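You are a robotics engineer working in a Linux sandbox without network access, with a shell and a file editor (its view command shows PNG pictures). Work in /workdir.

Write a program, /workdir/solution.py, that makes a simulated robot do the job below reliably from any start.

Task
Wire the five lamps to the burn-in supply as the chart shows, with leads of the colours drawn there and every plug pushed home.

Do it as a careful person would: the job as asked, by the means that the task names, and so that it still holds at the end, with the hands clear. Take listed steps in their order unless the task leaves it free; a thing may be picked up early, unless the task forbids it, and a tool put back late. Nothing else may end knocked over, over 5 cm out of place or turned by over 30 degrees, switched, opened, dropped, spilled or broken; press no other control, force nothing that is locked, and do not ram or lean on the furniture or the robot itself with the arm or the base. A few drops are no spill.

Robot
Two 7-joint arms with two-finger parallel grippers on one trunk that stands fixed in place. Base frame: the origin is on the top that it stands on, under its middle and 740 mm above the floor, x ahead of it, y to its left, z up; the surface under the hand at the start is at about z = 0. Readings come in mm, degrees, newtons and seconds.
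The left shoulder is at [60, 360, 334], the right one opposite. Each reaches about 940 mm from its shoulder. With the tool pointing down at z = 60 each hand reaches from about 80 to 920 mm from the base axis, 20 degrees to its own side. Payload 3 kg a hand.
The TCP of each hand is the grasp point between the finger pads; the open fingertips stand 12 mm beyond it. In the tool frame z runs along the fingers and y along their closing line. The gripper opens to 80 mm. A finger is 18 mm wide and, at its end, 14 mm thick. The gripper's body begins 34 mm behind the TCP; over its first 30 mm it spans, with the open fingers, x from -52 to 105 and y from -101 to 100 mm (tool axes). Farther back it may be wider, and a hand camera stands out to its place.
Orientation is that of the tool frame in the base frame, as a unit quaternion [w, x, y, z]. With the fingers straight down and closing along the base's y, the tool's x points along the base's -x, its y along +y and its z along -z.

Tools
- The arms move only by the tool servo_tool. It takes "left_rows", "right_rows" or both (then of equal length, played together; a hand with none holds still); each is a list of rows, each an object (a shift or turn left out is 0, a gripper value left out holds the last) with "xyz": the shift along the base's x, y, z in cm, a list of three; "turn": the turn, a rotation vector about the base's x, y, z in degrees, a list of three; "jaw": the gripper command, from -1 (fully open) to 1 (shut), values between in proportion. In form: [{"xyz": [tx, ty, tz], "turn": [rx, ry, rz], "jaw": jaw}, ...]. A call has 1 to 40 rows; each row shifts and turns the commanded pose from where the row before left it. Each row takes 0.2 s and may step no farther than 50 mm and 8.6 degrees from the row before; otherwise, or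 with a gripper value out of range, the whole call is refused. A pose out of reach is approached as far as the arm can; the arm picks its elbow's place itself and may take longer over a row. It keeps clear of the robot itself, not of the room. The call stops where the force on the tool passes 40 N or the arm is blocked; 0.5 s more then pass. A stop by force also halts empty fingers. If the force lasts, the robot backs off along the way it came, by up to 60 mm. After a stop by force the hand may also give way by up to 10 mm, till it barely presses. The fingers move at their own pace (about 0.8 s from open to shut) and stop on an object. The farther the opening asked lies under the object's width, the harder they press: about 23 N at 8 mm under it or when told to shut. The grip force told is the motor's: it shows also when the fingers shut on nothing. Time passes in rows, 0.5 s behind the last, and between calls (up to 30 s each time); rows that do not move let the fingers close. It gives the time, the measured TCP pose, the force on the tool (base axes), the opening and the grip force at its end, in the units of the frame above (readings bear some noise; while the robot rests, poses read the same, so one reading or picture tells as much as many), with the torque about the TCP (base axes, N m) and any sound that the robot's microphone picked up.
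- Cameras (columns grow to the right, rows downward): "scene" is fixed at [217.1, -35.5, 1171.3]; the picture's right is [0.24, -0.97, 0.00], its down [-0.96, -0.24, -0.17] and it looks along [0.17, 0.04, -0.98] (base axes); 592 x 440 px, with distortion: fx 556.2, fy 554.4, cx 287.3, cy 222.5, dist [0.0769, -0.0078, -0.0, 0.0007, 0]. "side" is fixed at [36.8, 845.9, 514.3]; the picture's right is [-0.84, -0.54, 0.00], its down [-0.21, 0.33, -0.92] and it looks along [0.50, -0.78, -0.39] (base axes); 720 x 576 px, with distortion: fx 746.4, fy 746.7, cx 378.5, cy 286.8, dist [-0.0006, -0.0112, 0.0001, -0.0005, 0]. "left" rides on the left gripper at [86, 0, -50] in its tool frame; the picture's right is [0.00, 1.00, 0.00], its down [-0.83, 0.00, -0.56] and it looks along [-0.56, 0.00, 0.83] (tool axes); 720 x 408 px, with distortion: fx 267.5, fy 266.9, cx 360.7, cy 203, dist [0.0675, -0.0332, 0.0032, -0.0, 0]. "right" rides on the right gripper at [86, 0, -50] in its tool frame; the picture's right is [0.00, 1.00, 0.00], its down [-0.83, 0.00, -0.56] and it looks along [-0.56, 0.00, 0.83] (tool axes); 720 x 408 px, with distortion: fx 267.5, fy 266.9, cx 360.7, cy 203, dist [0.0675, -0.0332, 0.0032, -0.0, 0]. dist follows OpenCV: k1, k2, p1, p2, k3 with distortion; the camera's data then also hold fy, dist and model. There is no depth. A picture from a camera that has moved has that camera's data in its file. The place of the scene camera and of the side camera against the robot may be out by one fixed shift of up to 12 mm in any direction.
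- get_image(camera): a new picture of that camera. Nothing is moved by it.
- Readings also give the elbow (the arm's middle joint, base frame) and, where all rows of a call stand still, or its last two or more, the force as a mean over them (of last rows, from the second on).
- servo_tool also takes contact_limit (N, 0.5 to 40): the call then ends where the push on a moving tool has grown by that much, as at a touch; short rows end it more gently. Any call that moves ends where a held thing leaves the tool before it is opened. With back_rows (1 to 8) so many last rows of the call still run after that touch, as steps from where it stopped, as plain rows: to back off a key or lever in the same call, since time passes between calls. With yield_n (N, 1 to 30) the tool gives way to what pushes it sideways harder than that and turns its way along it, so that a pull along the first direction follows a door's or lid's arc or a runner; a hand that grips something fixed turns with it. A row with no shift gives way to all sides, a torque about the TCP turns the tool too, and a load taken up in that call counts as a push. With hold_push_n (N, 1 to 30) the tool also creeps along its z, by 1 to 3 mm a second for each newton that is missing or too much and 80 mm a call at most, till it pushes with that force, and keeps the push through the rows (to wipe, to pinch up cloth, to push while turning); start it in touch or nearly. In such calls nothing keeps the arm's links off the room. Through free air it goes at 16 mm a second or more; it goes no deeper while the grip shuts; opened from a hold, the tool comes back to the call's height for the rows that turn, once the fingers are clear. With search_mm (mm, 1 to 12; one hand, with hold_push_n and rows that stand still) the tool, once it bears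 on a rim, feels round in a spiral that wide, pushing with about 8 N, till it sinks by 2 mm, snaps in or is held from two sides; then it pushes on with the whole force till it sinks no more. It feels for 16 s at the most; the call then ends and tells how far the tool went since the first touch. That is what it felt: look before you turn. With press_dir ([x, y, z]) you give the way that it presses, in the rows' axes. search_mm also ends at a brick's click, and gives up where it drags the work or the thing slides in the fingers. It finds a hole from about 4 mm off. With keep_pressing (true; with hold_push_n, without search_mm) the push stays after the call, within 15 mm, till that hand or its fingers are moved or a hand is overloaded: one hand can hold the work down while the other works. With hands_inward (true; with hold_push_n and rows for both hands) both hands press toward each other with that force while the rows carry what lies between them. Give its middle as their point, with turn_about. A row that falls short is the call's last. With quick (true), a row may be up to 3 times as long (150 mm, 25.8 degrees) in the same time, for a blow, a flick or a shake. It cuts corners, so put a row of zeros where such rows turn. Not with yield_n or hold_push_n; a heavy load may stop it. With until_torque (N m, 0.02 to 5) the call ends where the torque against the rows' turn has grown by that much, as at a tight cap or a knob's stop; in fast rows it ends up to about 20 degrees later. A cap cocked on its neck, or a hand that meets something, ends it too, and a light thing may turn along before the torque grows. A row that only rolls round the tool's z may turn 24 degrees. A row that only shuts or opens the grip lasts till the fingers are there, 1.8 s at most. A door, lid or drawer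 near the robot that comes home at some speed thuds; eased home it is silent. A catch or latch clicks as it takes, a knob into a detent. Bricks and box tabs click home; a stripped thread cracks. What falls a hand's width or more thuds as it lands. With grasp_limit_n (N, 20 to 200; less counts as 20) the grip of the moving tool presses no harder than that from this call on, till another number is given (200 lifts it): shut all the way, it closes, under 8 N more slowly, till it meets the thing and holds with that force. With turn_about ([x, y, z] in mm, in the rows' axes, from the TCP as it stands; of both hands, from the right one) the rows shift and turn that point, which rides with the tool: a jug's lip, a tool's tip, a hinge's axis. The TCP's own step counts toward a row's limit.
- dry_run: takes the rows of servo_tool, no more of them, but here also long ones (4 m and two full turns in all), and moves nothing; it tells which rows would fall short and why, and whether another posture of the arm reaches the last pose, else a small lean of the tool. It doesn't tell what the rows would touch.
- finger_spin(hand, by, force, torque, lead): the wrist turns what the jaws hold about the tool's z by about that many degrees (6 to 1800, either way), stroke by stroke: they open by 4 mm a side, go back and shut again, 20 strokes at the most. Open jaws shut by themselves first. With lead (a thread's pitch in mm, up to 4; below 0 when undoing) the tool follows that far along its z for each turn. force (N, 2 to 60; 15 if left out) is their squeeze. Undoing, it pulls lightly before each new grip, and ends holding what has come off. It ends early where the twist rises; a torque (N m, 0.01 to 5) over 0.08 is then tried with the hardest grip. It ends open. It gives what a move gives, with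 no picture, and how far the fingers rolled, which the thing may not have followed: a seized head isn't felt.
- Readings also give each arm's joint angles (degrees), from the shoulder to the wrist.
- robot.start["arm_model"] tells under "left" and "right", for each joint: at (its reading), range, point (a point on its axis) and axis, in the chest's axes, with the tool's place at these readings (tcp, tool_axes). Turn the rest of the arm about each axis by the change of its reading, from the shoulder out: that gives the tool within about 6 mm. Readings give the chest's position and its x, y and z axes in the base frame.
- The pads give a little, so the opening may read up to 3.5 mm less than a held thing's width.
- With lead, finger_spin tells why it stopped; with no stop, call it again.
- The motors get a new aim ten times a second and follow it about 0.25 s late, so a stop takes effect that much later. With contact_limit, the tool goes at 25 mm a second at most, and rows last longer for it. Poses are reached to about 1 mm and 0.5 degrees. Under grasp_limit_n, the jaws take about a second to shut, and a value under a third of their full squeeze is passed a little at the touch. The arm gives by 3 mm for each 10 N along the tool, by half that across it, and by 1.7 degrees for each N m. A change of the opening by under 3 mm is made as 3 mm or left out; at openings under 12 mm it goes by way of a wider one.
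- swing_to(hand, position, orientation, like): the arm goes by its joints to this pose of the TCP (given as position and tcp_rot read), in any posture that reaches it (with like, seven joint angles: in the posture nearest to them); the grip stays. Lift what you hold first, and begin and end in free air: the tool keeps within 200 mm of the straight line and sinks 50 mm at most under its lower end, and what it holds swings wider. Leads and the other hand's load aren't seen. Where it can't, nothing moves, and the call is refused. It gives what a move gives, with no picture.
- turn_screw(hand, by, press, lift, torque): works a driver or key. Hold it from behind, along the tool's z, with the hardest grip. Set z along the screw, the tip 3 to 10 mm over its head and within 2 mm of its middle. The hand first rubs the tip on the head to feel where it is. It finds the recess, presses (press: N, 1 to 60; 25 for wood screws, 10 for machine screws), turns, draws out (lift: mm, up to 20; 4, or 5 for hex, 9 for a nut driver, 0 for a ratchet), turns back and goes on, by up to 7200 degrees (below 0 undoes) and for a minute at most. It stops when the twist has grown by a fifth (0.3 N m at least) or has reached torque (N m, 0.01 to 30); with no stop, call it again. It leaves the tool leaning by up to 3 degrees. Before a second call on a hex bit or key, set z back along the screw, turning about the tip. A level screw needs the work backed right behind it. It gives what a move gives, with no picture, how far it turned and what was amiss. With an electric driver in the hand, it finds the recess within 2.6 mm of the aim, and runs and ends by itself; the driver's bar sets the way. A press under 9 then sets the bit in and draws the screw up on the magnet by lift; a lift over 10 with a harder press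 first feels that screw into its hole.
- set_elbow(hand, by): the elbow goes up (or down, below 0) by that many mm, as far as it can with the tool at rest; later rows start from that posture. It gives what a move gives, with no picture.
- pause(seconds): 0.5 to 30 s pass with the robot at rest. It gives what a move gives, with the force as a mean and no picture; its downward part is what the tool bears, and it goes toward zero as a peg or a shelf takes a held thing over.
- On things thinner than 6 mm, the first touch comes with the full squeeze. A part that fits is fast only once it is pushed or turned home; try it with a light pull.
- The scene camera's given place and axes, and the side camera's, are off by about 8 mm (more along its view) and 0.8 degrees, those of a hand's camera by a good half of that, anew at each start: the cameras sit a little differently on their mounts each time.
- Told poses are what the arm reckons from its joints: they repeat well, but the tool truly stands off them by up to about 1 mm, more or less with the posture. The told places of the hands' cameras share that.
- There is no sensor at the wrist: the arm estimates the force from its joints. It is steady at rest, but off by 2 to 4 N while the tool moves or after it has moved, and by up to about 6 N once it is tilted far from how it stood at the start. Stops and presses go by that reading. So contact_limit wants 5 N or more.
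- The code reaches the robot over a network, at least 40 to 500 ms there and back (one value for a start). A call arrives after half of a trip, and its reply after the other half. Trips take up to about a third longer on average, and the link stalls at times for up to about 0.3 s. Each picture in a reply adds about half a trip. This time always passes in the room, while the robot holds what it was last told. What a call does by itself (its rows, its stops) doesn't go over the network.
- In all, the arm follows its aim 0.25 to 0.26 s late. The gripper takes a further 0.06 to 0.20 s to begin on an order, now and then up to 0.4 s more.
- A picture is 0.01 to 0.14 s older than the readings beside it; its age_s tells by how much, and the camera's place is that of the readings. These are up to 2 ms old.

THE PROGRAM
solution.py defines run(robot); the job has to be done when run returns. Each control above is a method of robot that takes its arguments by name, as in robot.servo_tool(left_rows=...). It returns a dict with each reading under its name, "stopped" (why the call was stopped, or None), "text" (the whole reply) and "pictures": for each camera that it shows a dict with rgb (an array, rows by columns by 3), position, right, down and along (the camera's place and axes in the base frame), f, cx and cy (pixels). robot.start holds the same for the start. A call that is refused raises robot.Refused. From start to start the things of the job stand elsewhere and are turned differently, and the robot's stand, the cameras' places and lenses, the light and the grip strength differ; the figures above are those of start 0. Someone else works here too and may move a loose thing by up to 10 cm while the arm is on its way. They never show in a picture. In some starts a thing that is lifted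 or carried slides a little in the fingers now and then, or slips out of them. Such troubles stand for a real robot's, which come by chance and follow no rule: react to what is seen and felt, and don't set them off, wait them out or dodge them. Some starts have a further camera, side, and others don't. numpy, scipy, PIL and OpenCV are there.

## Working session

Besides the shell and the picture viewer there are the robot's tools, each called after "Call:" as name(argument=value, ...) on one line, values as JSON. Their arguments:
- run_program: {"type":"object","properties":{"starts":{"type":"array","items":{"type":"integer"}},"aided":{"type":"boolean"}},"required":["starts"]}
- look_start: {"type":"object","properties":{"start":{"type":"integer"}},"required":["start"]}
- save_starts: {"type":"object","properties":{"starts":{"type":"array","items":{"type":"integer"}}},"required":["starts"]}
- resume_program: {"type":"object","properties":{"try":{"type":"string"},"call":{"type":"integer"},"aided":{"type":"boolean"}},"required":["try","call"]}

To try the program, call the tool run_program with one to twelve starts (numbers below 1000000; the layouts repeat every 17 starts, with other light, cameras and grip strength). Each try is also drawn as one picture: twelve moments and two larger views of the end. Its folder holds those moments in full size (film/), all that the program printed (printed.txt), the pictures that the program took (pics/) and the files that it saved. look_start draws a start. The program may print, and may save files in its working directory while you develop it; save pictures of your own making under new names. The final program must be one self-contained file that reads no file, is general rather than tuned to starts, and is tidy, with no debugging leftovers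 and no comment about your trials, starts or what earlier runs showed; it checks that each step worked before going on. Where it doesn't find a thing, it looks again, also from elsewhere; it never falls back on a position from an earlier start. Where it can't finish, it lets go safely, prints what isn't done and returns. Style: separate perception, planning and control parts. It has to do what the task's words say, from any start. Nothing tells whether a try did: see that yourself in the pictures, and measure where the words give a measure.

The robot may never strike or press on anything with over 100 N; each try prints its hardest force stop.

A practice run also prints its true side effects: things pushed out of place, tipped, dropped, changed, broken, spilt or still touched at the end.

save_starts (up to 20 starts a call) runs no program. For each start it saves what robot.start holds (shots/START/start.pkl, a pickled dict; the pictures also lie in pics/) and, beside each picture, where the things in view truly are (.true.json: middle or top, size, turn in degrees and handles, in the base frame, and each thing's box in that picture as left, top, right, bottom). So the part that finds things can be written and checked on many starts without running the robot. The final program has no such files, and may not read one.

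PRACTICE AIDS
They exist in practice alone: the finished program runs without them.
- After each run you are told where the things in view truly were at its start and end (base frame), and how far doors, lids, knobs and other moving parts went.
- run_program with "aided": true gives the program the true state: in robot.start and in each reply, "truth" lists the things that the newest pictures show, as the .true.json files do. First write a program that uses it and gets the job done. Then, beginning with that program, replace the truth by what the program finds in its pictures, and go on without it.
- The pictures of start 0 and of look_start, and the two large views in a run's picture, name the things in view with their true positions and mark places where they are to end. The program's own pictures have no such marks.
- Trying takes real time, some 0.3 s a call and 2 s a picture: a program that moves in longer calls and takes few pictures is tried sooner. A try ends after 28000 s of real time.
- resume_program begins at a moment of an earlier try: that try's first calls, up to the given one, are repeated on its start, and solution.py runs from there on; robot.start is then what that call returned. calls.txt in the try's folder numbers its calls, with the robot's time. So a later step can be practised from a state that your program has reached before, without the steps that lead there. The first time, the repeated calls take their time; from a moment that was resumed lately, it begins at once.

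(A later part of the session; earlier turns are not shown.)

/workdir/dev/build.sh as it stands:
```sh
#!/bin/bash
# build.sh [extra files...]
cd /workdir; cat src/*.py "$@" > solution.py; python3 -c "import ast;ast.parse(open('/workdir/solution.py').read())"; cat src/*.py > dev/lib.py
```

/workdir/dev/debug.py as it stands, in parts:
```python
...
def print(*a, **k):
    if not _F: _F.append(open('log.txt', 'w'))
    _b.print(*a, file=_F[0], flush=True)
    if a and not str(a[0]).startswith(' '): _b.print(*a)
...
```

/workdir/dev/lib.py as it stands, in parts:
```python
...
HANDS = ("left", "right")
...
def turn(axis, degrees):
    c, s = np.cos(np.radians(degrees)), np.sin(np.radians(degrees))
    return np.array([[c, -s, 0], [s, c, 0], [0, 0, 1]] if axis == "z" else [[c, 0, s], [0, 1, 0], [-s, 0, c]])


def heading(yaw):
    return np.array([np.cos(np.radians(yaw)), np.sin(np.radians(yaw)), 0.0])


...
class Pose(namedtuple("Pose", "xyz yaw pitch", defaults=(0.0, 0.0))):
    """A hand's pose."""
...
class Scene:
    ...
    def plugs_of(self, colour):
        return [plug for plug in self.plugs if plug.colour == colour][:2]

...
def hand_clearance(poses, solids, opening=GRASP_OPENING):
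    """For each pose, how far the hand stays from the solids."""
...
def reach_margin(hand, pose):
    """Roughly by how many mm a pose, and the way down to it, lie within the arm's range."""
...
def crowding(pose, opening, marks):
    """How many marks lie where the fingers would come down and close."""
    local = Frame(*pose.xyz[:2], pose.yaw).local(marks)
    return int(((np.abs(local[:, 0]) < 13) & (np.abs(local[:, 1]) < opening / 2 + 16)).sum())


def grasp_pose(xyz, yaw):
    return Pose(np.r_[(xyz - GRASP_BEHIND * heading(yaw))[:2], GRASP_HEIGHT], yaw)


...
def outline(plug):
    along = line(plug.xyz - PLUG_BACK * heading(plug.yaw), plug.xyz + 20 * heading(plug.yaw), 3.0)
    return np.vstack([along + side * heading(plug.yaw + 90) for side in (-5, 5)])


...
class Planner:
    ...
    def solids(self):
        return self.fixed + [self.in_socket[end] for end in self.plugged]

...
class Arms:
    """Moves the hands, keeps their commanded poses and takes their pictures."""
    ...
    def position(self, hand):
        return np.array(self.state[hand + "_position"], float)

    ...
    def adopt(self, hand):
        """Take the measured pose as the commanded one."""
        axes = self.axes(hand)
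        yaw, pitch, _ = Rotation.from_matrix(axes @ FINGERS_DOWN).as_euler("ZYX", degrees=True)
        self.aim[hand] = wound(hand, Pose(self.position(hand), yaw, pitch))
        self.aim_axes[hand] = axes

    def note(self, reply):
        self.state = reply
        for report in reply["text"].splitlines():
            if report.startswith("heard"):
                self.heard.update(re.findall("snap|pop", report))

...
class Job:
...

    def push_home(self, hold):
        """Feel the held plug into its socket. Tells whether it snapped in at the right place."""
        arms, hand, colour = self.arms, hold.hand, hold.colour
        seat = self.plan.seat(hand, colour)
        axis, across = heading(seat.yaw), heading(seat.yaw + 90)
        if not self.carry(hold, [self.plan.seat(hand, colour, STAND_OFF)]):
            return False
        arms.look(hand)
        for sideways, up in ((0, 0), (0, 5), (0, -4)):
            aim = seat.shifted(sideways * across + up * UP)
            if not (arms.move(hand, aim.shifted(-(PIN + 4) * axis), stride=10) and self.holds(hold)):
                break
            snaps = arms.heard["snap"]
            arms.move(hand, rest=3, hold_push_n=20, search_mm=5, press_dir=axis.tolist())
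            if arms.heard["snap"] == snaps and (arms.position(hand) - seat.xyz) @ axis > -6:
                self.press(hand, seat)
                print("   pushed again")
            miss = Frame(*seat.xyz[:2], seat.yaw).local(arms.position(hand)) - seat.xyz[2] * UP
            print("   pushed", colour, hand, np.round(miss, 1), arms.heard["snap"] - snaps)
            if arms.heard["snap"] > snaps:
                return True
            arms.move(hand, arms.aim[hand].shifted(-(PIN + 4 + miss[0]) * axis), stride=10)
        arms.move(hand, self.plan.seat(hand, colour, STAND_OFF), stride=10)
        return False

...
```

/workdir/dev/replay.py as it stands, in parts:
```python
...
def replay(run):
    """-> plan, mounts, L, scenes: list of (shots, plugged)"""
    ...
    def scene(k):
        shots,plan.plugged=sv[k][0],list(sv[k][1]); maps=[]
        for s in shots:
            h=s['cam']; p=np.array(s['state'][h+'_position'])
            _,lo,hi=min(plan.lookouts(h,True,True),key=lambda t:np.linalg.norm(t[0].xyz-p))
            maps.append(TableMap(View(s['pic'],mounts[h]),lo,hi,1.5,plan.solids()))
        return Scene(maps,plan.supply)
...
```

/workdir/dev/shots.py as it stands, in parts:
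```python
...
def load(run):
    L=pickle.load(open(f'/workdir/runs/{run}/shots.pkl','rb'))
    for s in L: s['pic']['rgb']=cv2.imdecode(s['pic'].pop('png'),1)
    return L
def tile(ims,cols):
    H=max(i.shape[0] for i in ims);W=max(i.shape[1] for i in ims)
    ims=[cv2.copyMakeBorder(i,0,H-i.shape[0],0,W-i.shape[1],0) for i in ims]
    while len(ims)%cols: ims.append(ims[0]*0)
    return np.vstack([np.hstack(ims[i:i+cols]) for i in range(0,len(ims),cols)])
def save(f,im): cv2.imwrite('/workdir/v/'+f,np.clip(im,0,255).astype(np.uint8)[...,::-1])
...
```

View /workdir/v/a.png

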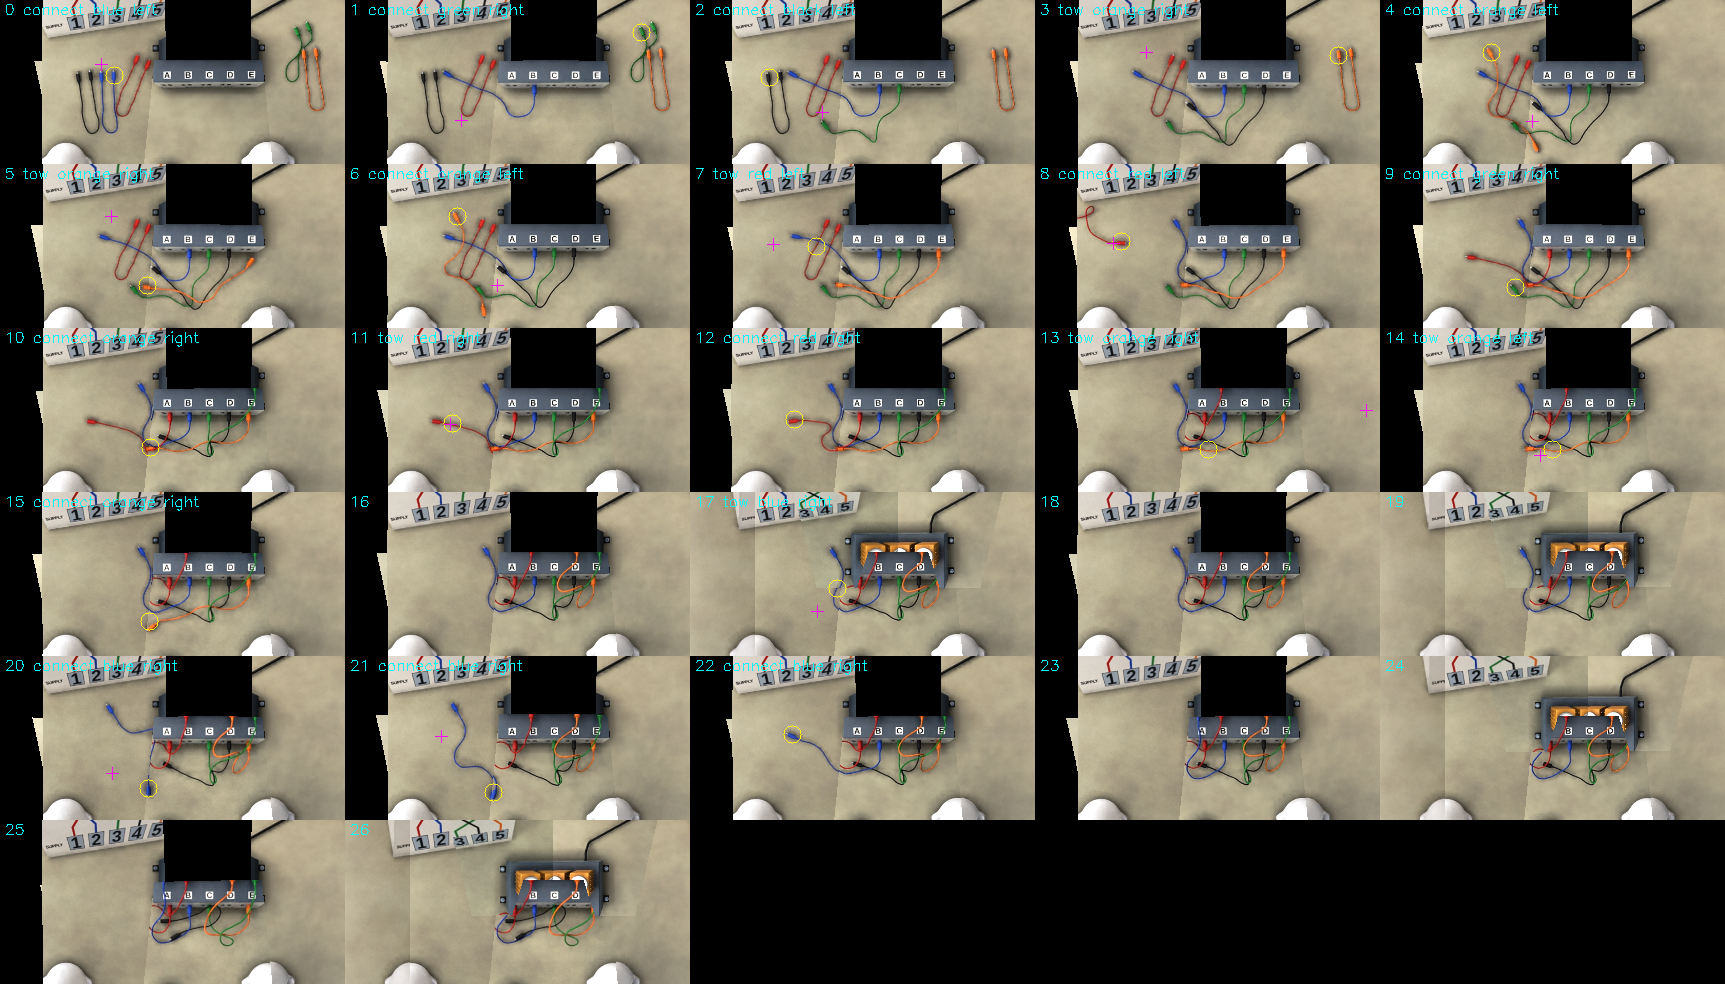

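```bash
cd /workdir; f=runs/011_start9/log.txt; sed -n '/#13[5-9] /p;/#14[0-5] /p' $f | cut -c1-330; echo; sed -n '/#48[0-9] /p' $f | cut -c1-300; echo; sed -n '/#5\(39\|4[0-4]\) /p' $f | sed 's/stops so far.*at [0-9]* N//' | cut -c1-300; sed -n '/#57[4-7] /p' $f | cut -c1-200; cat > dev/t14.py <<'E'
from replay import *; import sys
L=load(sys.argv[1]); S=[s for s in L if 'push_home' in s['by']]
ims=[]
for s in S:
    a=s['pic']['rgb'][170:408,220:500][::-1,::-1].copy(); cv2.putText(a,str(s['n']),(2,14),0,.5,(0,255,255)); ims.append(a)
    h=s['cam']; p=np.array(s['state'][h+'_position']); t=min([t for t in s['truth'] if 'plug' in t['name']],key=lambda t:np.linalg.norm(t['centre']-p))
    print(s['n'],h,t['name'],np.array(t['centre'])-p,np.round(t['size'],1),round(t['yaw']))
save('a.png',tile(ims,6))
E
cd dev; python3 t14.py 011_start9
```

```text
  #135 image left shot36
  #136 servo l t=315 p=[274.8, -12.9, 310.2] F=[-0.5, 1.0, -0.7] w=13.1 j=[-16, -52, 65, 138, 48, 76, 22]
  #137 servo l t=320 p=[287.1, -278.6, 108.9] F=[0.5, 0.3, -0.3] w=13.1 j=[47, 42, 27, 96, -24, 48, 84]
  #138 servo l t=322 p=[287.3, -278.2, 49.4] F=[-0.8, -0.1, -0.6] w=13.1 j=[50, 48, 24, 94, -26, 43, 85]
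  #139 image left shot37
  #140 servo l t=323 p=[299.1, -278.3, 49.4] F=[-0.1, 0.4, -0.2] w=13.1 j=[49, 49, 24, 93, -26, 43, 84]
  #141 servo l t=329 p=[309.1, -279.8, 50.2] F=[-3.0, 0.8, 0.0] w=13.1 j=[48, 50, 24, 92, -24, 44, 81] the left tool went since the first touch: [0.4, -0.2, 0.4] stopped in row 3 (left hand): it sank and bears again, or is held from two sides; the commanded pose is now the measured one
  #142 servo l t=331 p=[309.6, -280.2, 50.2] F=[-23.8, 7.7, 4.0] w=13.1 j=[48, 50, 24, 91, -24, 45, 81]
  #143 servo l t=332 p=[309.4, -280.2, 50.1] F=[-3.8, 1.0, -0.5] w=13.1 j=[48, 50, 24, 92, -24, 44, 81]
  #144 servo l t=333 p=[309.0, -279.6, 50.0] F=[-3.1, -2.5, -5.4] w=13.1 j=[49, 49, 23, 92, -25, 44, 82]
  #145 servo l t=339 p=[309.1, -280.1, 50.0] F=[-3.7, 0.4, 0.9] w=13.1 j=[50, 49, 22, 92, -24, 44, 83] the left tool went since the first touch: [0.1, -0.5, -0.1] stopped in row 3 (left hand): it sank and bears again, or is held from two sides; the commanded pose is now the measured one

  #480 servo r t=1126 p=[301.2, -84.7, 50.8] F=[1.3, 0.6, 0.6] w=14.4 j=[-48, -42, 112, 152, 79, 41, -4]
  #481 servo r t=1127 p=[300.5, -85.3, 52.3] F=[0.7, -0.8, 0.1] w=14.4 j=[-46, -42, 112, 153, 80, 39, -5]
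  #482 servo r t=1134 p=[307.1, -85.5, 49.8] F=[-2.9, 0.2, 2.1] w=14.1 j=[-48, -43, 113, 152, 80, 40, -6] the right tool went since the first touch: [-0.2, -0.2, -1.2] stopped in row 3 (right hand): it sank and bears again, or is held from two sides; the commanded pose is now the measured one
  #483 servo r t=1135 p=[300.8, -85.4, 49.8] F=[-0.3, 0.7, -0.1] w=14.1 j=[-47, -42, 113, 153, 80, 39, -6]
  #484 servo r t=1136 p=[300.7, -85.3, 43.6] F=[0.7, 1.9, 1.5] w=14.1 j=[-48, -43, 114, 153, 82, 39, -6]
  #485 servo r t=1149 p=[308.3, -85.3, 50.1] F=[-3.7, -0.1, 0.7] w=14.1 j=[-50, -42, 112, 152, 79, 41, -6] the right tool went since the first touch: [2.7, 0.2, 7.1] stopped in row 3 (right hand): it sank and bears again, or is held from two sides; the commanded pose is now the measured one
  #486 servo r t=1151 p=[308.8, -85.3, 50.2] F=[-24.7, -2.0, 7.1] w=14.1 j=[-50, -42, 112, 152, 78, 42, -7]
  #487 servo r t=1152 p=[307.6, -85.4, 50.3] F=[-1.6, -0.2, 1.8] w=14.1 j=[-50, -42, 112, 152, 78, 41, -6]
  #488 servo r t=1153 p=[295.8, -86.0, 47.0] F=[1.1, -0.3, 1.0] w=14.1 j=[-47, -42, 113, 153, 81, 38, -6]
  #489 dry every row is in reach

  #539 image right shot130
  #540 servo r t=1277 p=[379.8, -20.1, 105.7] F=[-0.8, 1.3, 0.6] w=13.1 j=[0, 17, 44, 143, -26, 28, 65]
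  #541 servo r t=1285 p=[392.1, -19.9, 106.4] F=[-0.4, 0.9, 2.0] w=13.1 j=[-1, 18, 44, 141, -24, 29, 61] the right tool went since the first touch: [2.7, -0.1, 0.5] stopped in row 3 (right hand): it sank and bears again, or is held from two sides; the commanded pose is now the measured one
  #542 servo r t=1287 p=[397.2, -19.7, 105.1] F=[-13.9, -3.2, 3.2] w=13.1 j=[-1, 19, 43, 140, -24, 30, 61] heard: snap
  #543 servo r t=1289 p=[397.1, -19.7, 105.0] F=[0.4, -1.3, 1.8] w=28.2 j=[-1, 19, 43, 140, -24, 30, 61]
  #544 servo r t=1290 p=[400.6, -19.9, 124.1] F=[-0.9, 0.5, 0.9] w=28.2 j=[-4, 16, 46, 140, -20, 32, 58]  (the readings are from after the stop); the commanded pose is now the measured one
  #574 servo l t=1364 p=[312.8, -214.6, 47.6] F=[-0.6, 0.1, 1.9] w=13.1 j=[28, 49, 41, 106, -46, 43, 94] stops so far: 1, the hardest at 40 N
  #575 servo l t=1366 p=[286.8, -214.7, 48.1] F=[1.2, -0.1, 0.1] w=13.1 j=[29, 48, 41, 108, -46, 42, 96] heard: pop stops so far: 1, the hardest at 40 N
  #576 dry every row is in reach
  #577 servo l t=1370 p=[287.8, -216.5, 255.6] F=[-0.5, 0.5, 0.6] w=0.0 j=[17, 28, 58, 108, -28, 58, 86] stops so far: 2, the hardest at 65 N stopped in row 12 (left hand): the force on the tool passe
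45 left blue plug [ 1.4  0.  -8.1] [14. 14. 48.] -90
70 right green plug [ 2.7  0.4 -6.8] [14. 14. 48.] -90
94 left black plug [ 3.4  0.3 -8.3] [14. 14. 48.] -90
139 left orange plug [-0.3  0.2 -4.4] [14. 14. 48.] -92
207 left orange plug [ 1.7 -0.4 -7. ] [14. 14. 48.] 86
253 left red plug [ 1.1  0.4 -5.7] [14. 14. 48.] 89
277 right green plug [ 0.1 -0.1 -6.8] [14. 14. 48.] 90
333 right red plug [ 0.3  0.1 -6.7] [14. 14. 48.] 135
387 right orange plug [ 4.1 -0.2 -7. ] [14. 14. 48.] 70
477 right blue plug [ 1.5 -0.2 -5.2] [14. 14. 48.] -96
515 right blue plug [ 2.   0.3 -9.3] [14. 14. 48.] 135
539 right blue plug [-0.7 -1.1 -6.2] [14. 14. 48.] -90
```

View /workdir/v/a.png

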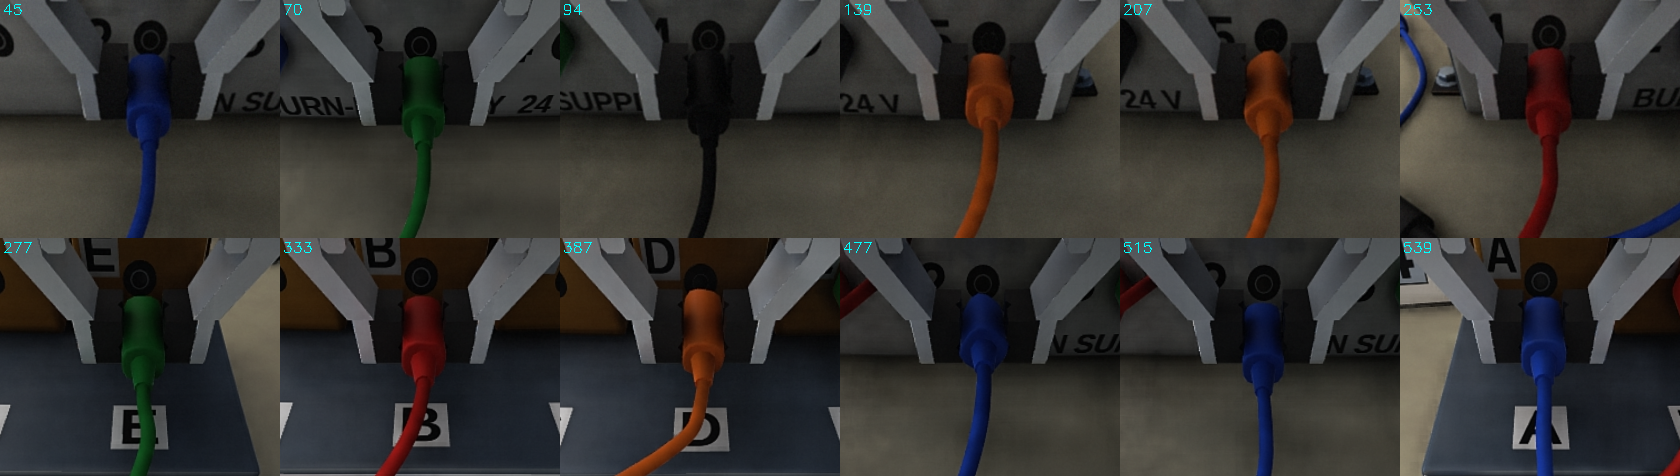

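```bash
cd /workdir/dev; cat > t15.py <<'E'
from replay import *
plan,m,L,scene,n=replay('011_start1')
sc=scene(3); print([p for p in sc.plugs if p.colour=='green'])
for p in sc.plugs_of('green'):
  for aside in (0,-8,-16,-25):
    pose=grasp_pose(p.xyz+aside*heading(p.yaw+90),p.yaw); op=28+2*abs(aside)
    print(pose.xyz,aside,[round(float(hand_clearance([pose],[s],op)[0])) for s in plan.solids()[:5]],round(reach_margin('right',pose)),[crowding(pose,op,outline(o)) for o in sc.plugs_of('green') if o is not p])
S=[s for s in L if 'aim_at' in s['by']]
print([(s['n'],s['cam']) for s in S])
save('a.png',tile([S[3]['pic']['rgb'],S[-1]['pic']['rgb']],2))
E
python3 t15.py; grep -n -i -E 'hold_push|search' /workdir/runs/011_start9/calls.txt | head -6 | cut -c1-200
```

```text
[Plug(colour='green', xyz=array([ 556.5, -302. ,    7. ]), yaw=-17.99906980869281, score=0.8985117695745307), Plug(colour='green', xyz=array([ 571.4, -260.4,    7. ]), yaw=-17.337365887036185, score=0.8830890774843356)]
[ 554.6 -301.4   14.5] 0 [0, 23, 36, 21, 207] 160 [0]
[ 552.1 -309.    14.5] -8 [-2, 27, 36, 21, 214] 162 [0]
[ 549.6 -316.6   14.5] -16 [1, 25, 36, 21, 220] 164 [0]
[ 546.8 -325.2   14.5] -25 [-2, 26, 36, 21, 228] 166 [0]
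[ 569.5 -259.8   14.5] 0 [-13, -1, 38, 23, 169] 153 [0]
[ 567.1 -267.4   14.5] -8 [-6, 6, 36, 32, 176] 155 [9]
[ 564.7 -275.1   14.5] -16 [2, 14, 36, 32, 183] 156 [18]
[ 562.  -283.7   14.5] -25 [0, 22, 36, 32, 191] 158 [18]
[(36, 'left'), (60, 'left'), (84, 'right'), (108, 'right'), (136, 'right'), (170, 'right'), (192, 'left'), (232, 'right')]
```

View /workdir/v/a.png

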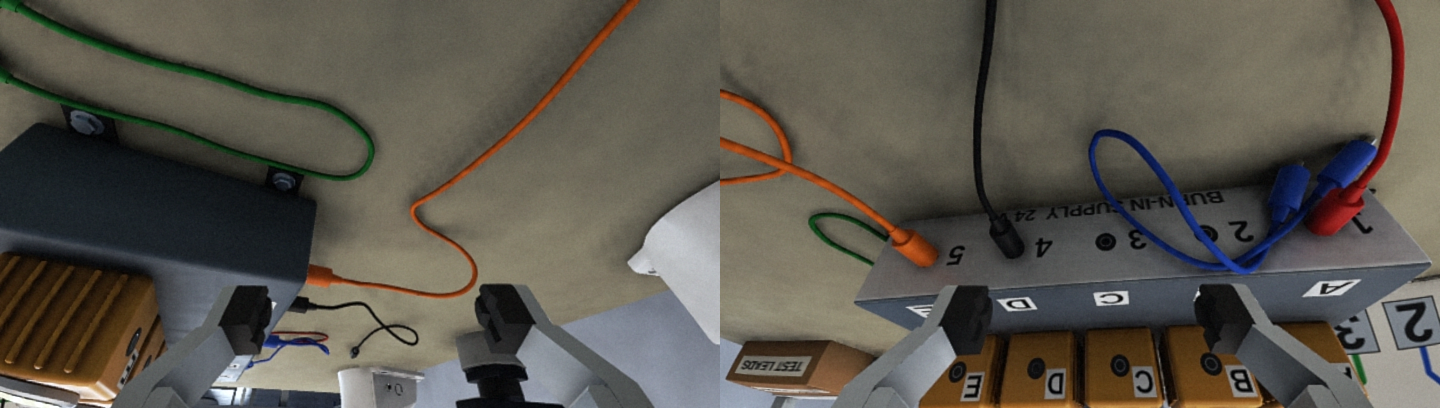

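```bash
cd /workdir; sed -n '139,143p;478,480p' runs/011_start9/calls.txt | cut -c1-160; cat > dev/x_rock.py <<'E'
def run(robot):
    arms=Arms(robot); hand=min(HANDS,key=lambda h:arms.position(h)[2]); print(hand,arms.aim[hand])
    axis=heading(0); mouth=np.array([330.0,arms.position(hand)[1],40.0])
    for pitch in (-7,-14,0,7):
        aim=arms.aim[hand]
        pose=Pose(mouth+turn('y',pitch-aim.pitch)@(aim.xyz-mouth),aim.yaw,pitch)
        steps=arms.steps(hand,[pose],10,spin=1.5)
        r=robot.servo_tool(**{hand+'_rows':[s for s,_ in steps]+[{}]*3},hold_push_n=20,press_dir=axis.tolist()); arms.note(r); arms.adopt(hand)
        print(pitch,arms.aim[hand],r[hand+'_contact_force'],r[hand+'_gripper_width'],r['stopped'],arms.heard)
        if arms.heard['snap']: break
E
dev/build.sh dev/x_rock.py dev/debug.py
```

```text
139 321.7 s get_image
140 323.0 s servo_tool
141 329.2 s servo_tool
142 331.0 s servo_tool
143 332.2 s servo_tool
478 1114.5 s servo_tool
479 1124.6 s servo_tool
480 1125.6 s servo_tool
```

Call:
resume_program(try="011_start9", call=141, aided=true)

```text
start 9: the program ran to its end; ended at 334 s after 2 calls; force stops 0; side effects: bi orange a is still touched; picture: runs/012_start9/film.png
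truly, at the start (base frame, mm): red lead middle [311.0, 131.0, 3.0]; red plug middle [429.0, 106.0, 7.0], turned -112.0 degrees; red plug middle [412.0, 66.0, 7.0], turned -112.0 degrees; blue lead middle [253.0, 204.0, 3.0]; blue plug middle [369.0, 231.0, 7.0], turned -87.0 degrees; blue plug middle [372.0, 188.0, 7.0], turned -90.0 degrees; green lead middle [429.0, -466.0, 3.0]; green plug middle [525.0, -466.0, 7.0], turned -68.0 degrees; green plug middle [542.0, -506.0, 7.0], turned -68.0 degrees; black lead middle [252.0, 275.0, 3.0]; black plug middle [366.0, 313.0, 7.0], turned -82.0 degrees; black plug middle [372.0, 270.0, 7.0], turned -82.0 degrees; orange lead middle [329.0, -526.0, 3.0]; orange plug middle [444.0, -489.0, 7.0], turned -83.0 degrees; orange plug middle [449.0, -533.0, 7.0], turned -83.0 degrees; wiring chart middle [636.0, 228.0, 133.0], turned -81.0 degrees
truly, at the end (base frame, mm): red lead middle [312.0, 134.0, 3.0]; red plug middle [429.0, 107.0, 7.0], turned -113.0 degrees; red plug middle [412.0, 66.0, 7.0], turned -113.0 degrees; blue lead middle [293.0, 41.0, 18.0]; blue plug middle [381.0, 223.0, 7.0], turned 157.0 degrees; blue plug middle [316.0, -85.0, 41.0], turned -90.0 degrees; green lead middle [190.0, -50.0, 17.0]; green plug middle [315.0, -149.0, 40.0], turned -92.0 degrees; green plug middle [194.0, 116.0, 7.0], turned 131.0 degrees; black lead middle [199.0, -107.0, 25.0]; black plug middle [316.0, -215.0, 40.0], turned -90.0 degrees; black plug middle [264.0, 39.0, 7.0], turned 138.0 degrees; orange lead middle [225.0, -134.0, 27.0]; orange plug middle [316.0, -280.0, 39.0], turned -90.0 degrees; orange plug middle [213.0, 68.0, 7.0], turned 175.0 degrees
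left Pose(xyz=array([ 309.1, -279.7,   50.4]), yaw=-0.34865155567605655, pitch=1.6031166416848408)
-7 Pose(xyz=array([ 311. , -279.9,   46.9]), yaw=-0.3653241427977605, pitch=-6.536548803822719) [-20.2, 5.8, 2.8] 13.1 None Counter()
-14 Pose(xyz=array([ 314.7, -280. ,   44.3]), yaw=-0.5573367700713305, pitch=-13.668119766714035) [-20.0, 6.0, 3.0] 13.1 None Counter({'snap': 1})
real time 3 cpu 1
```

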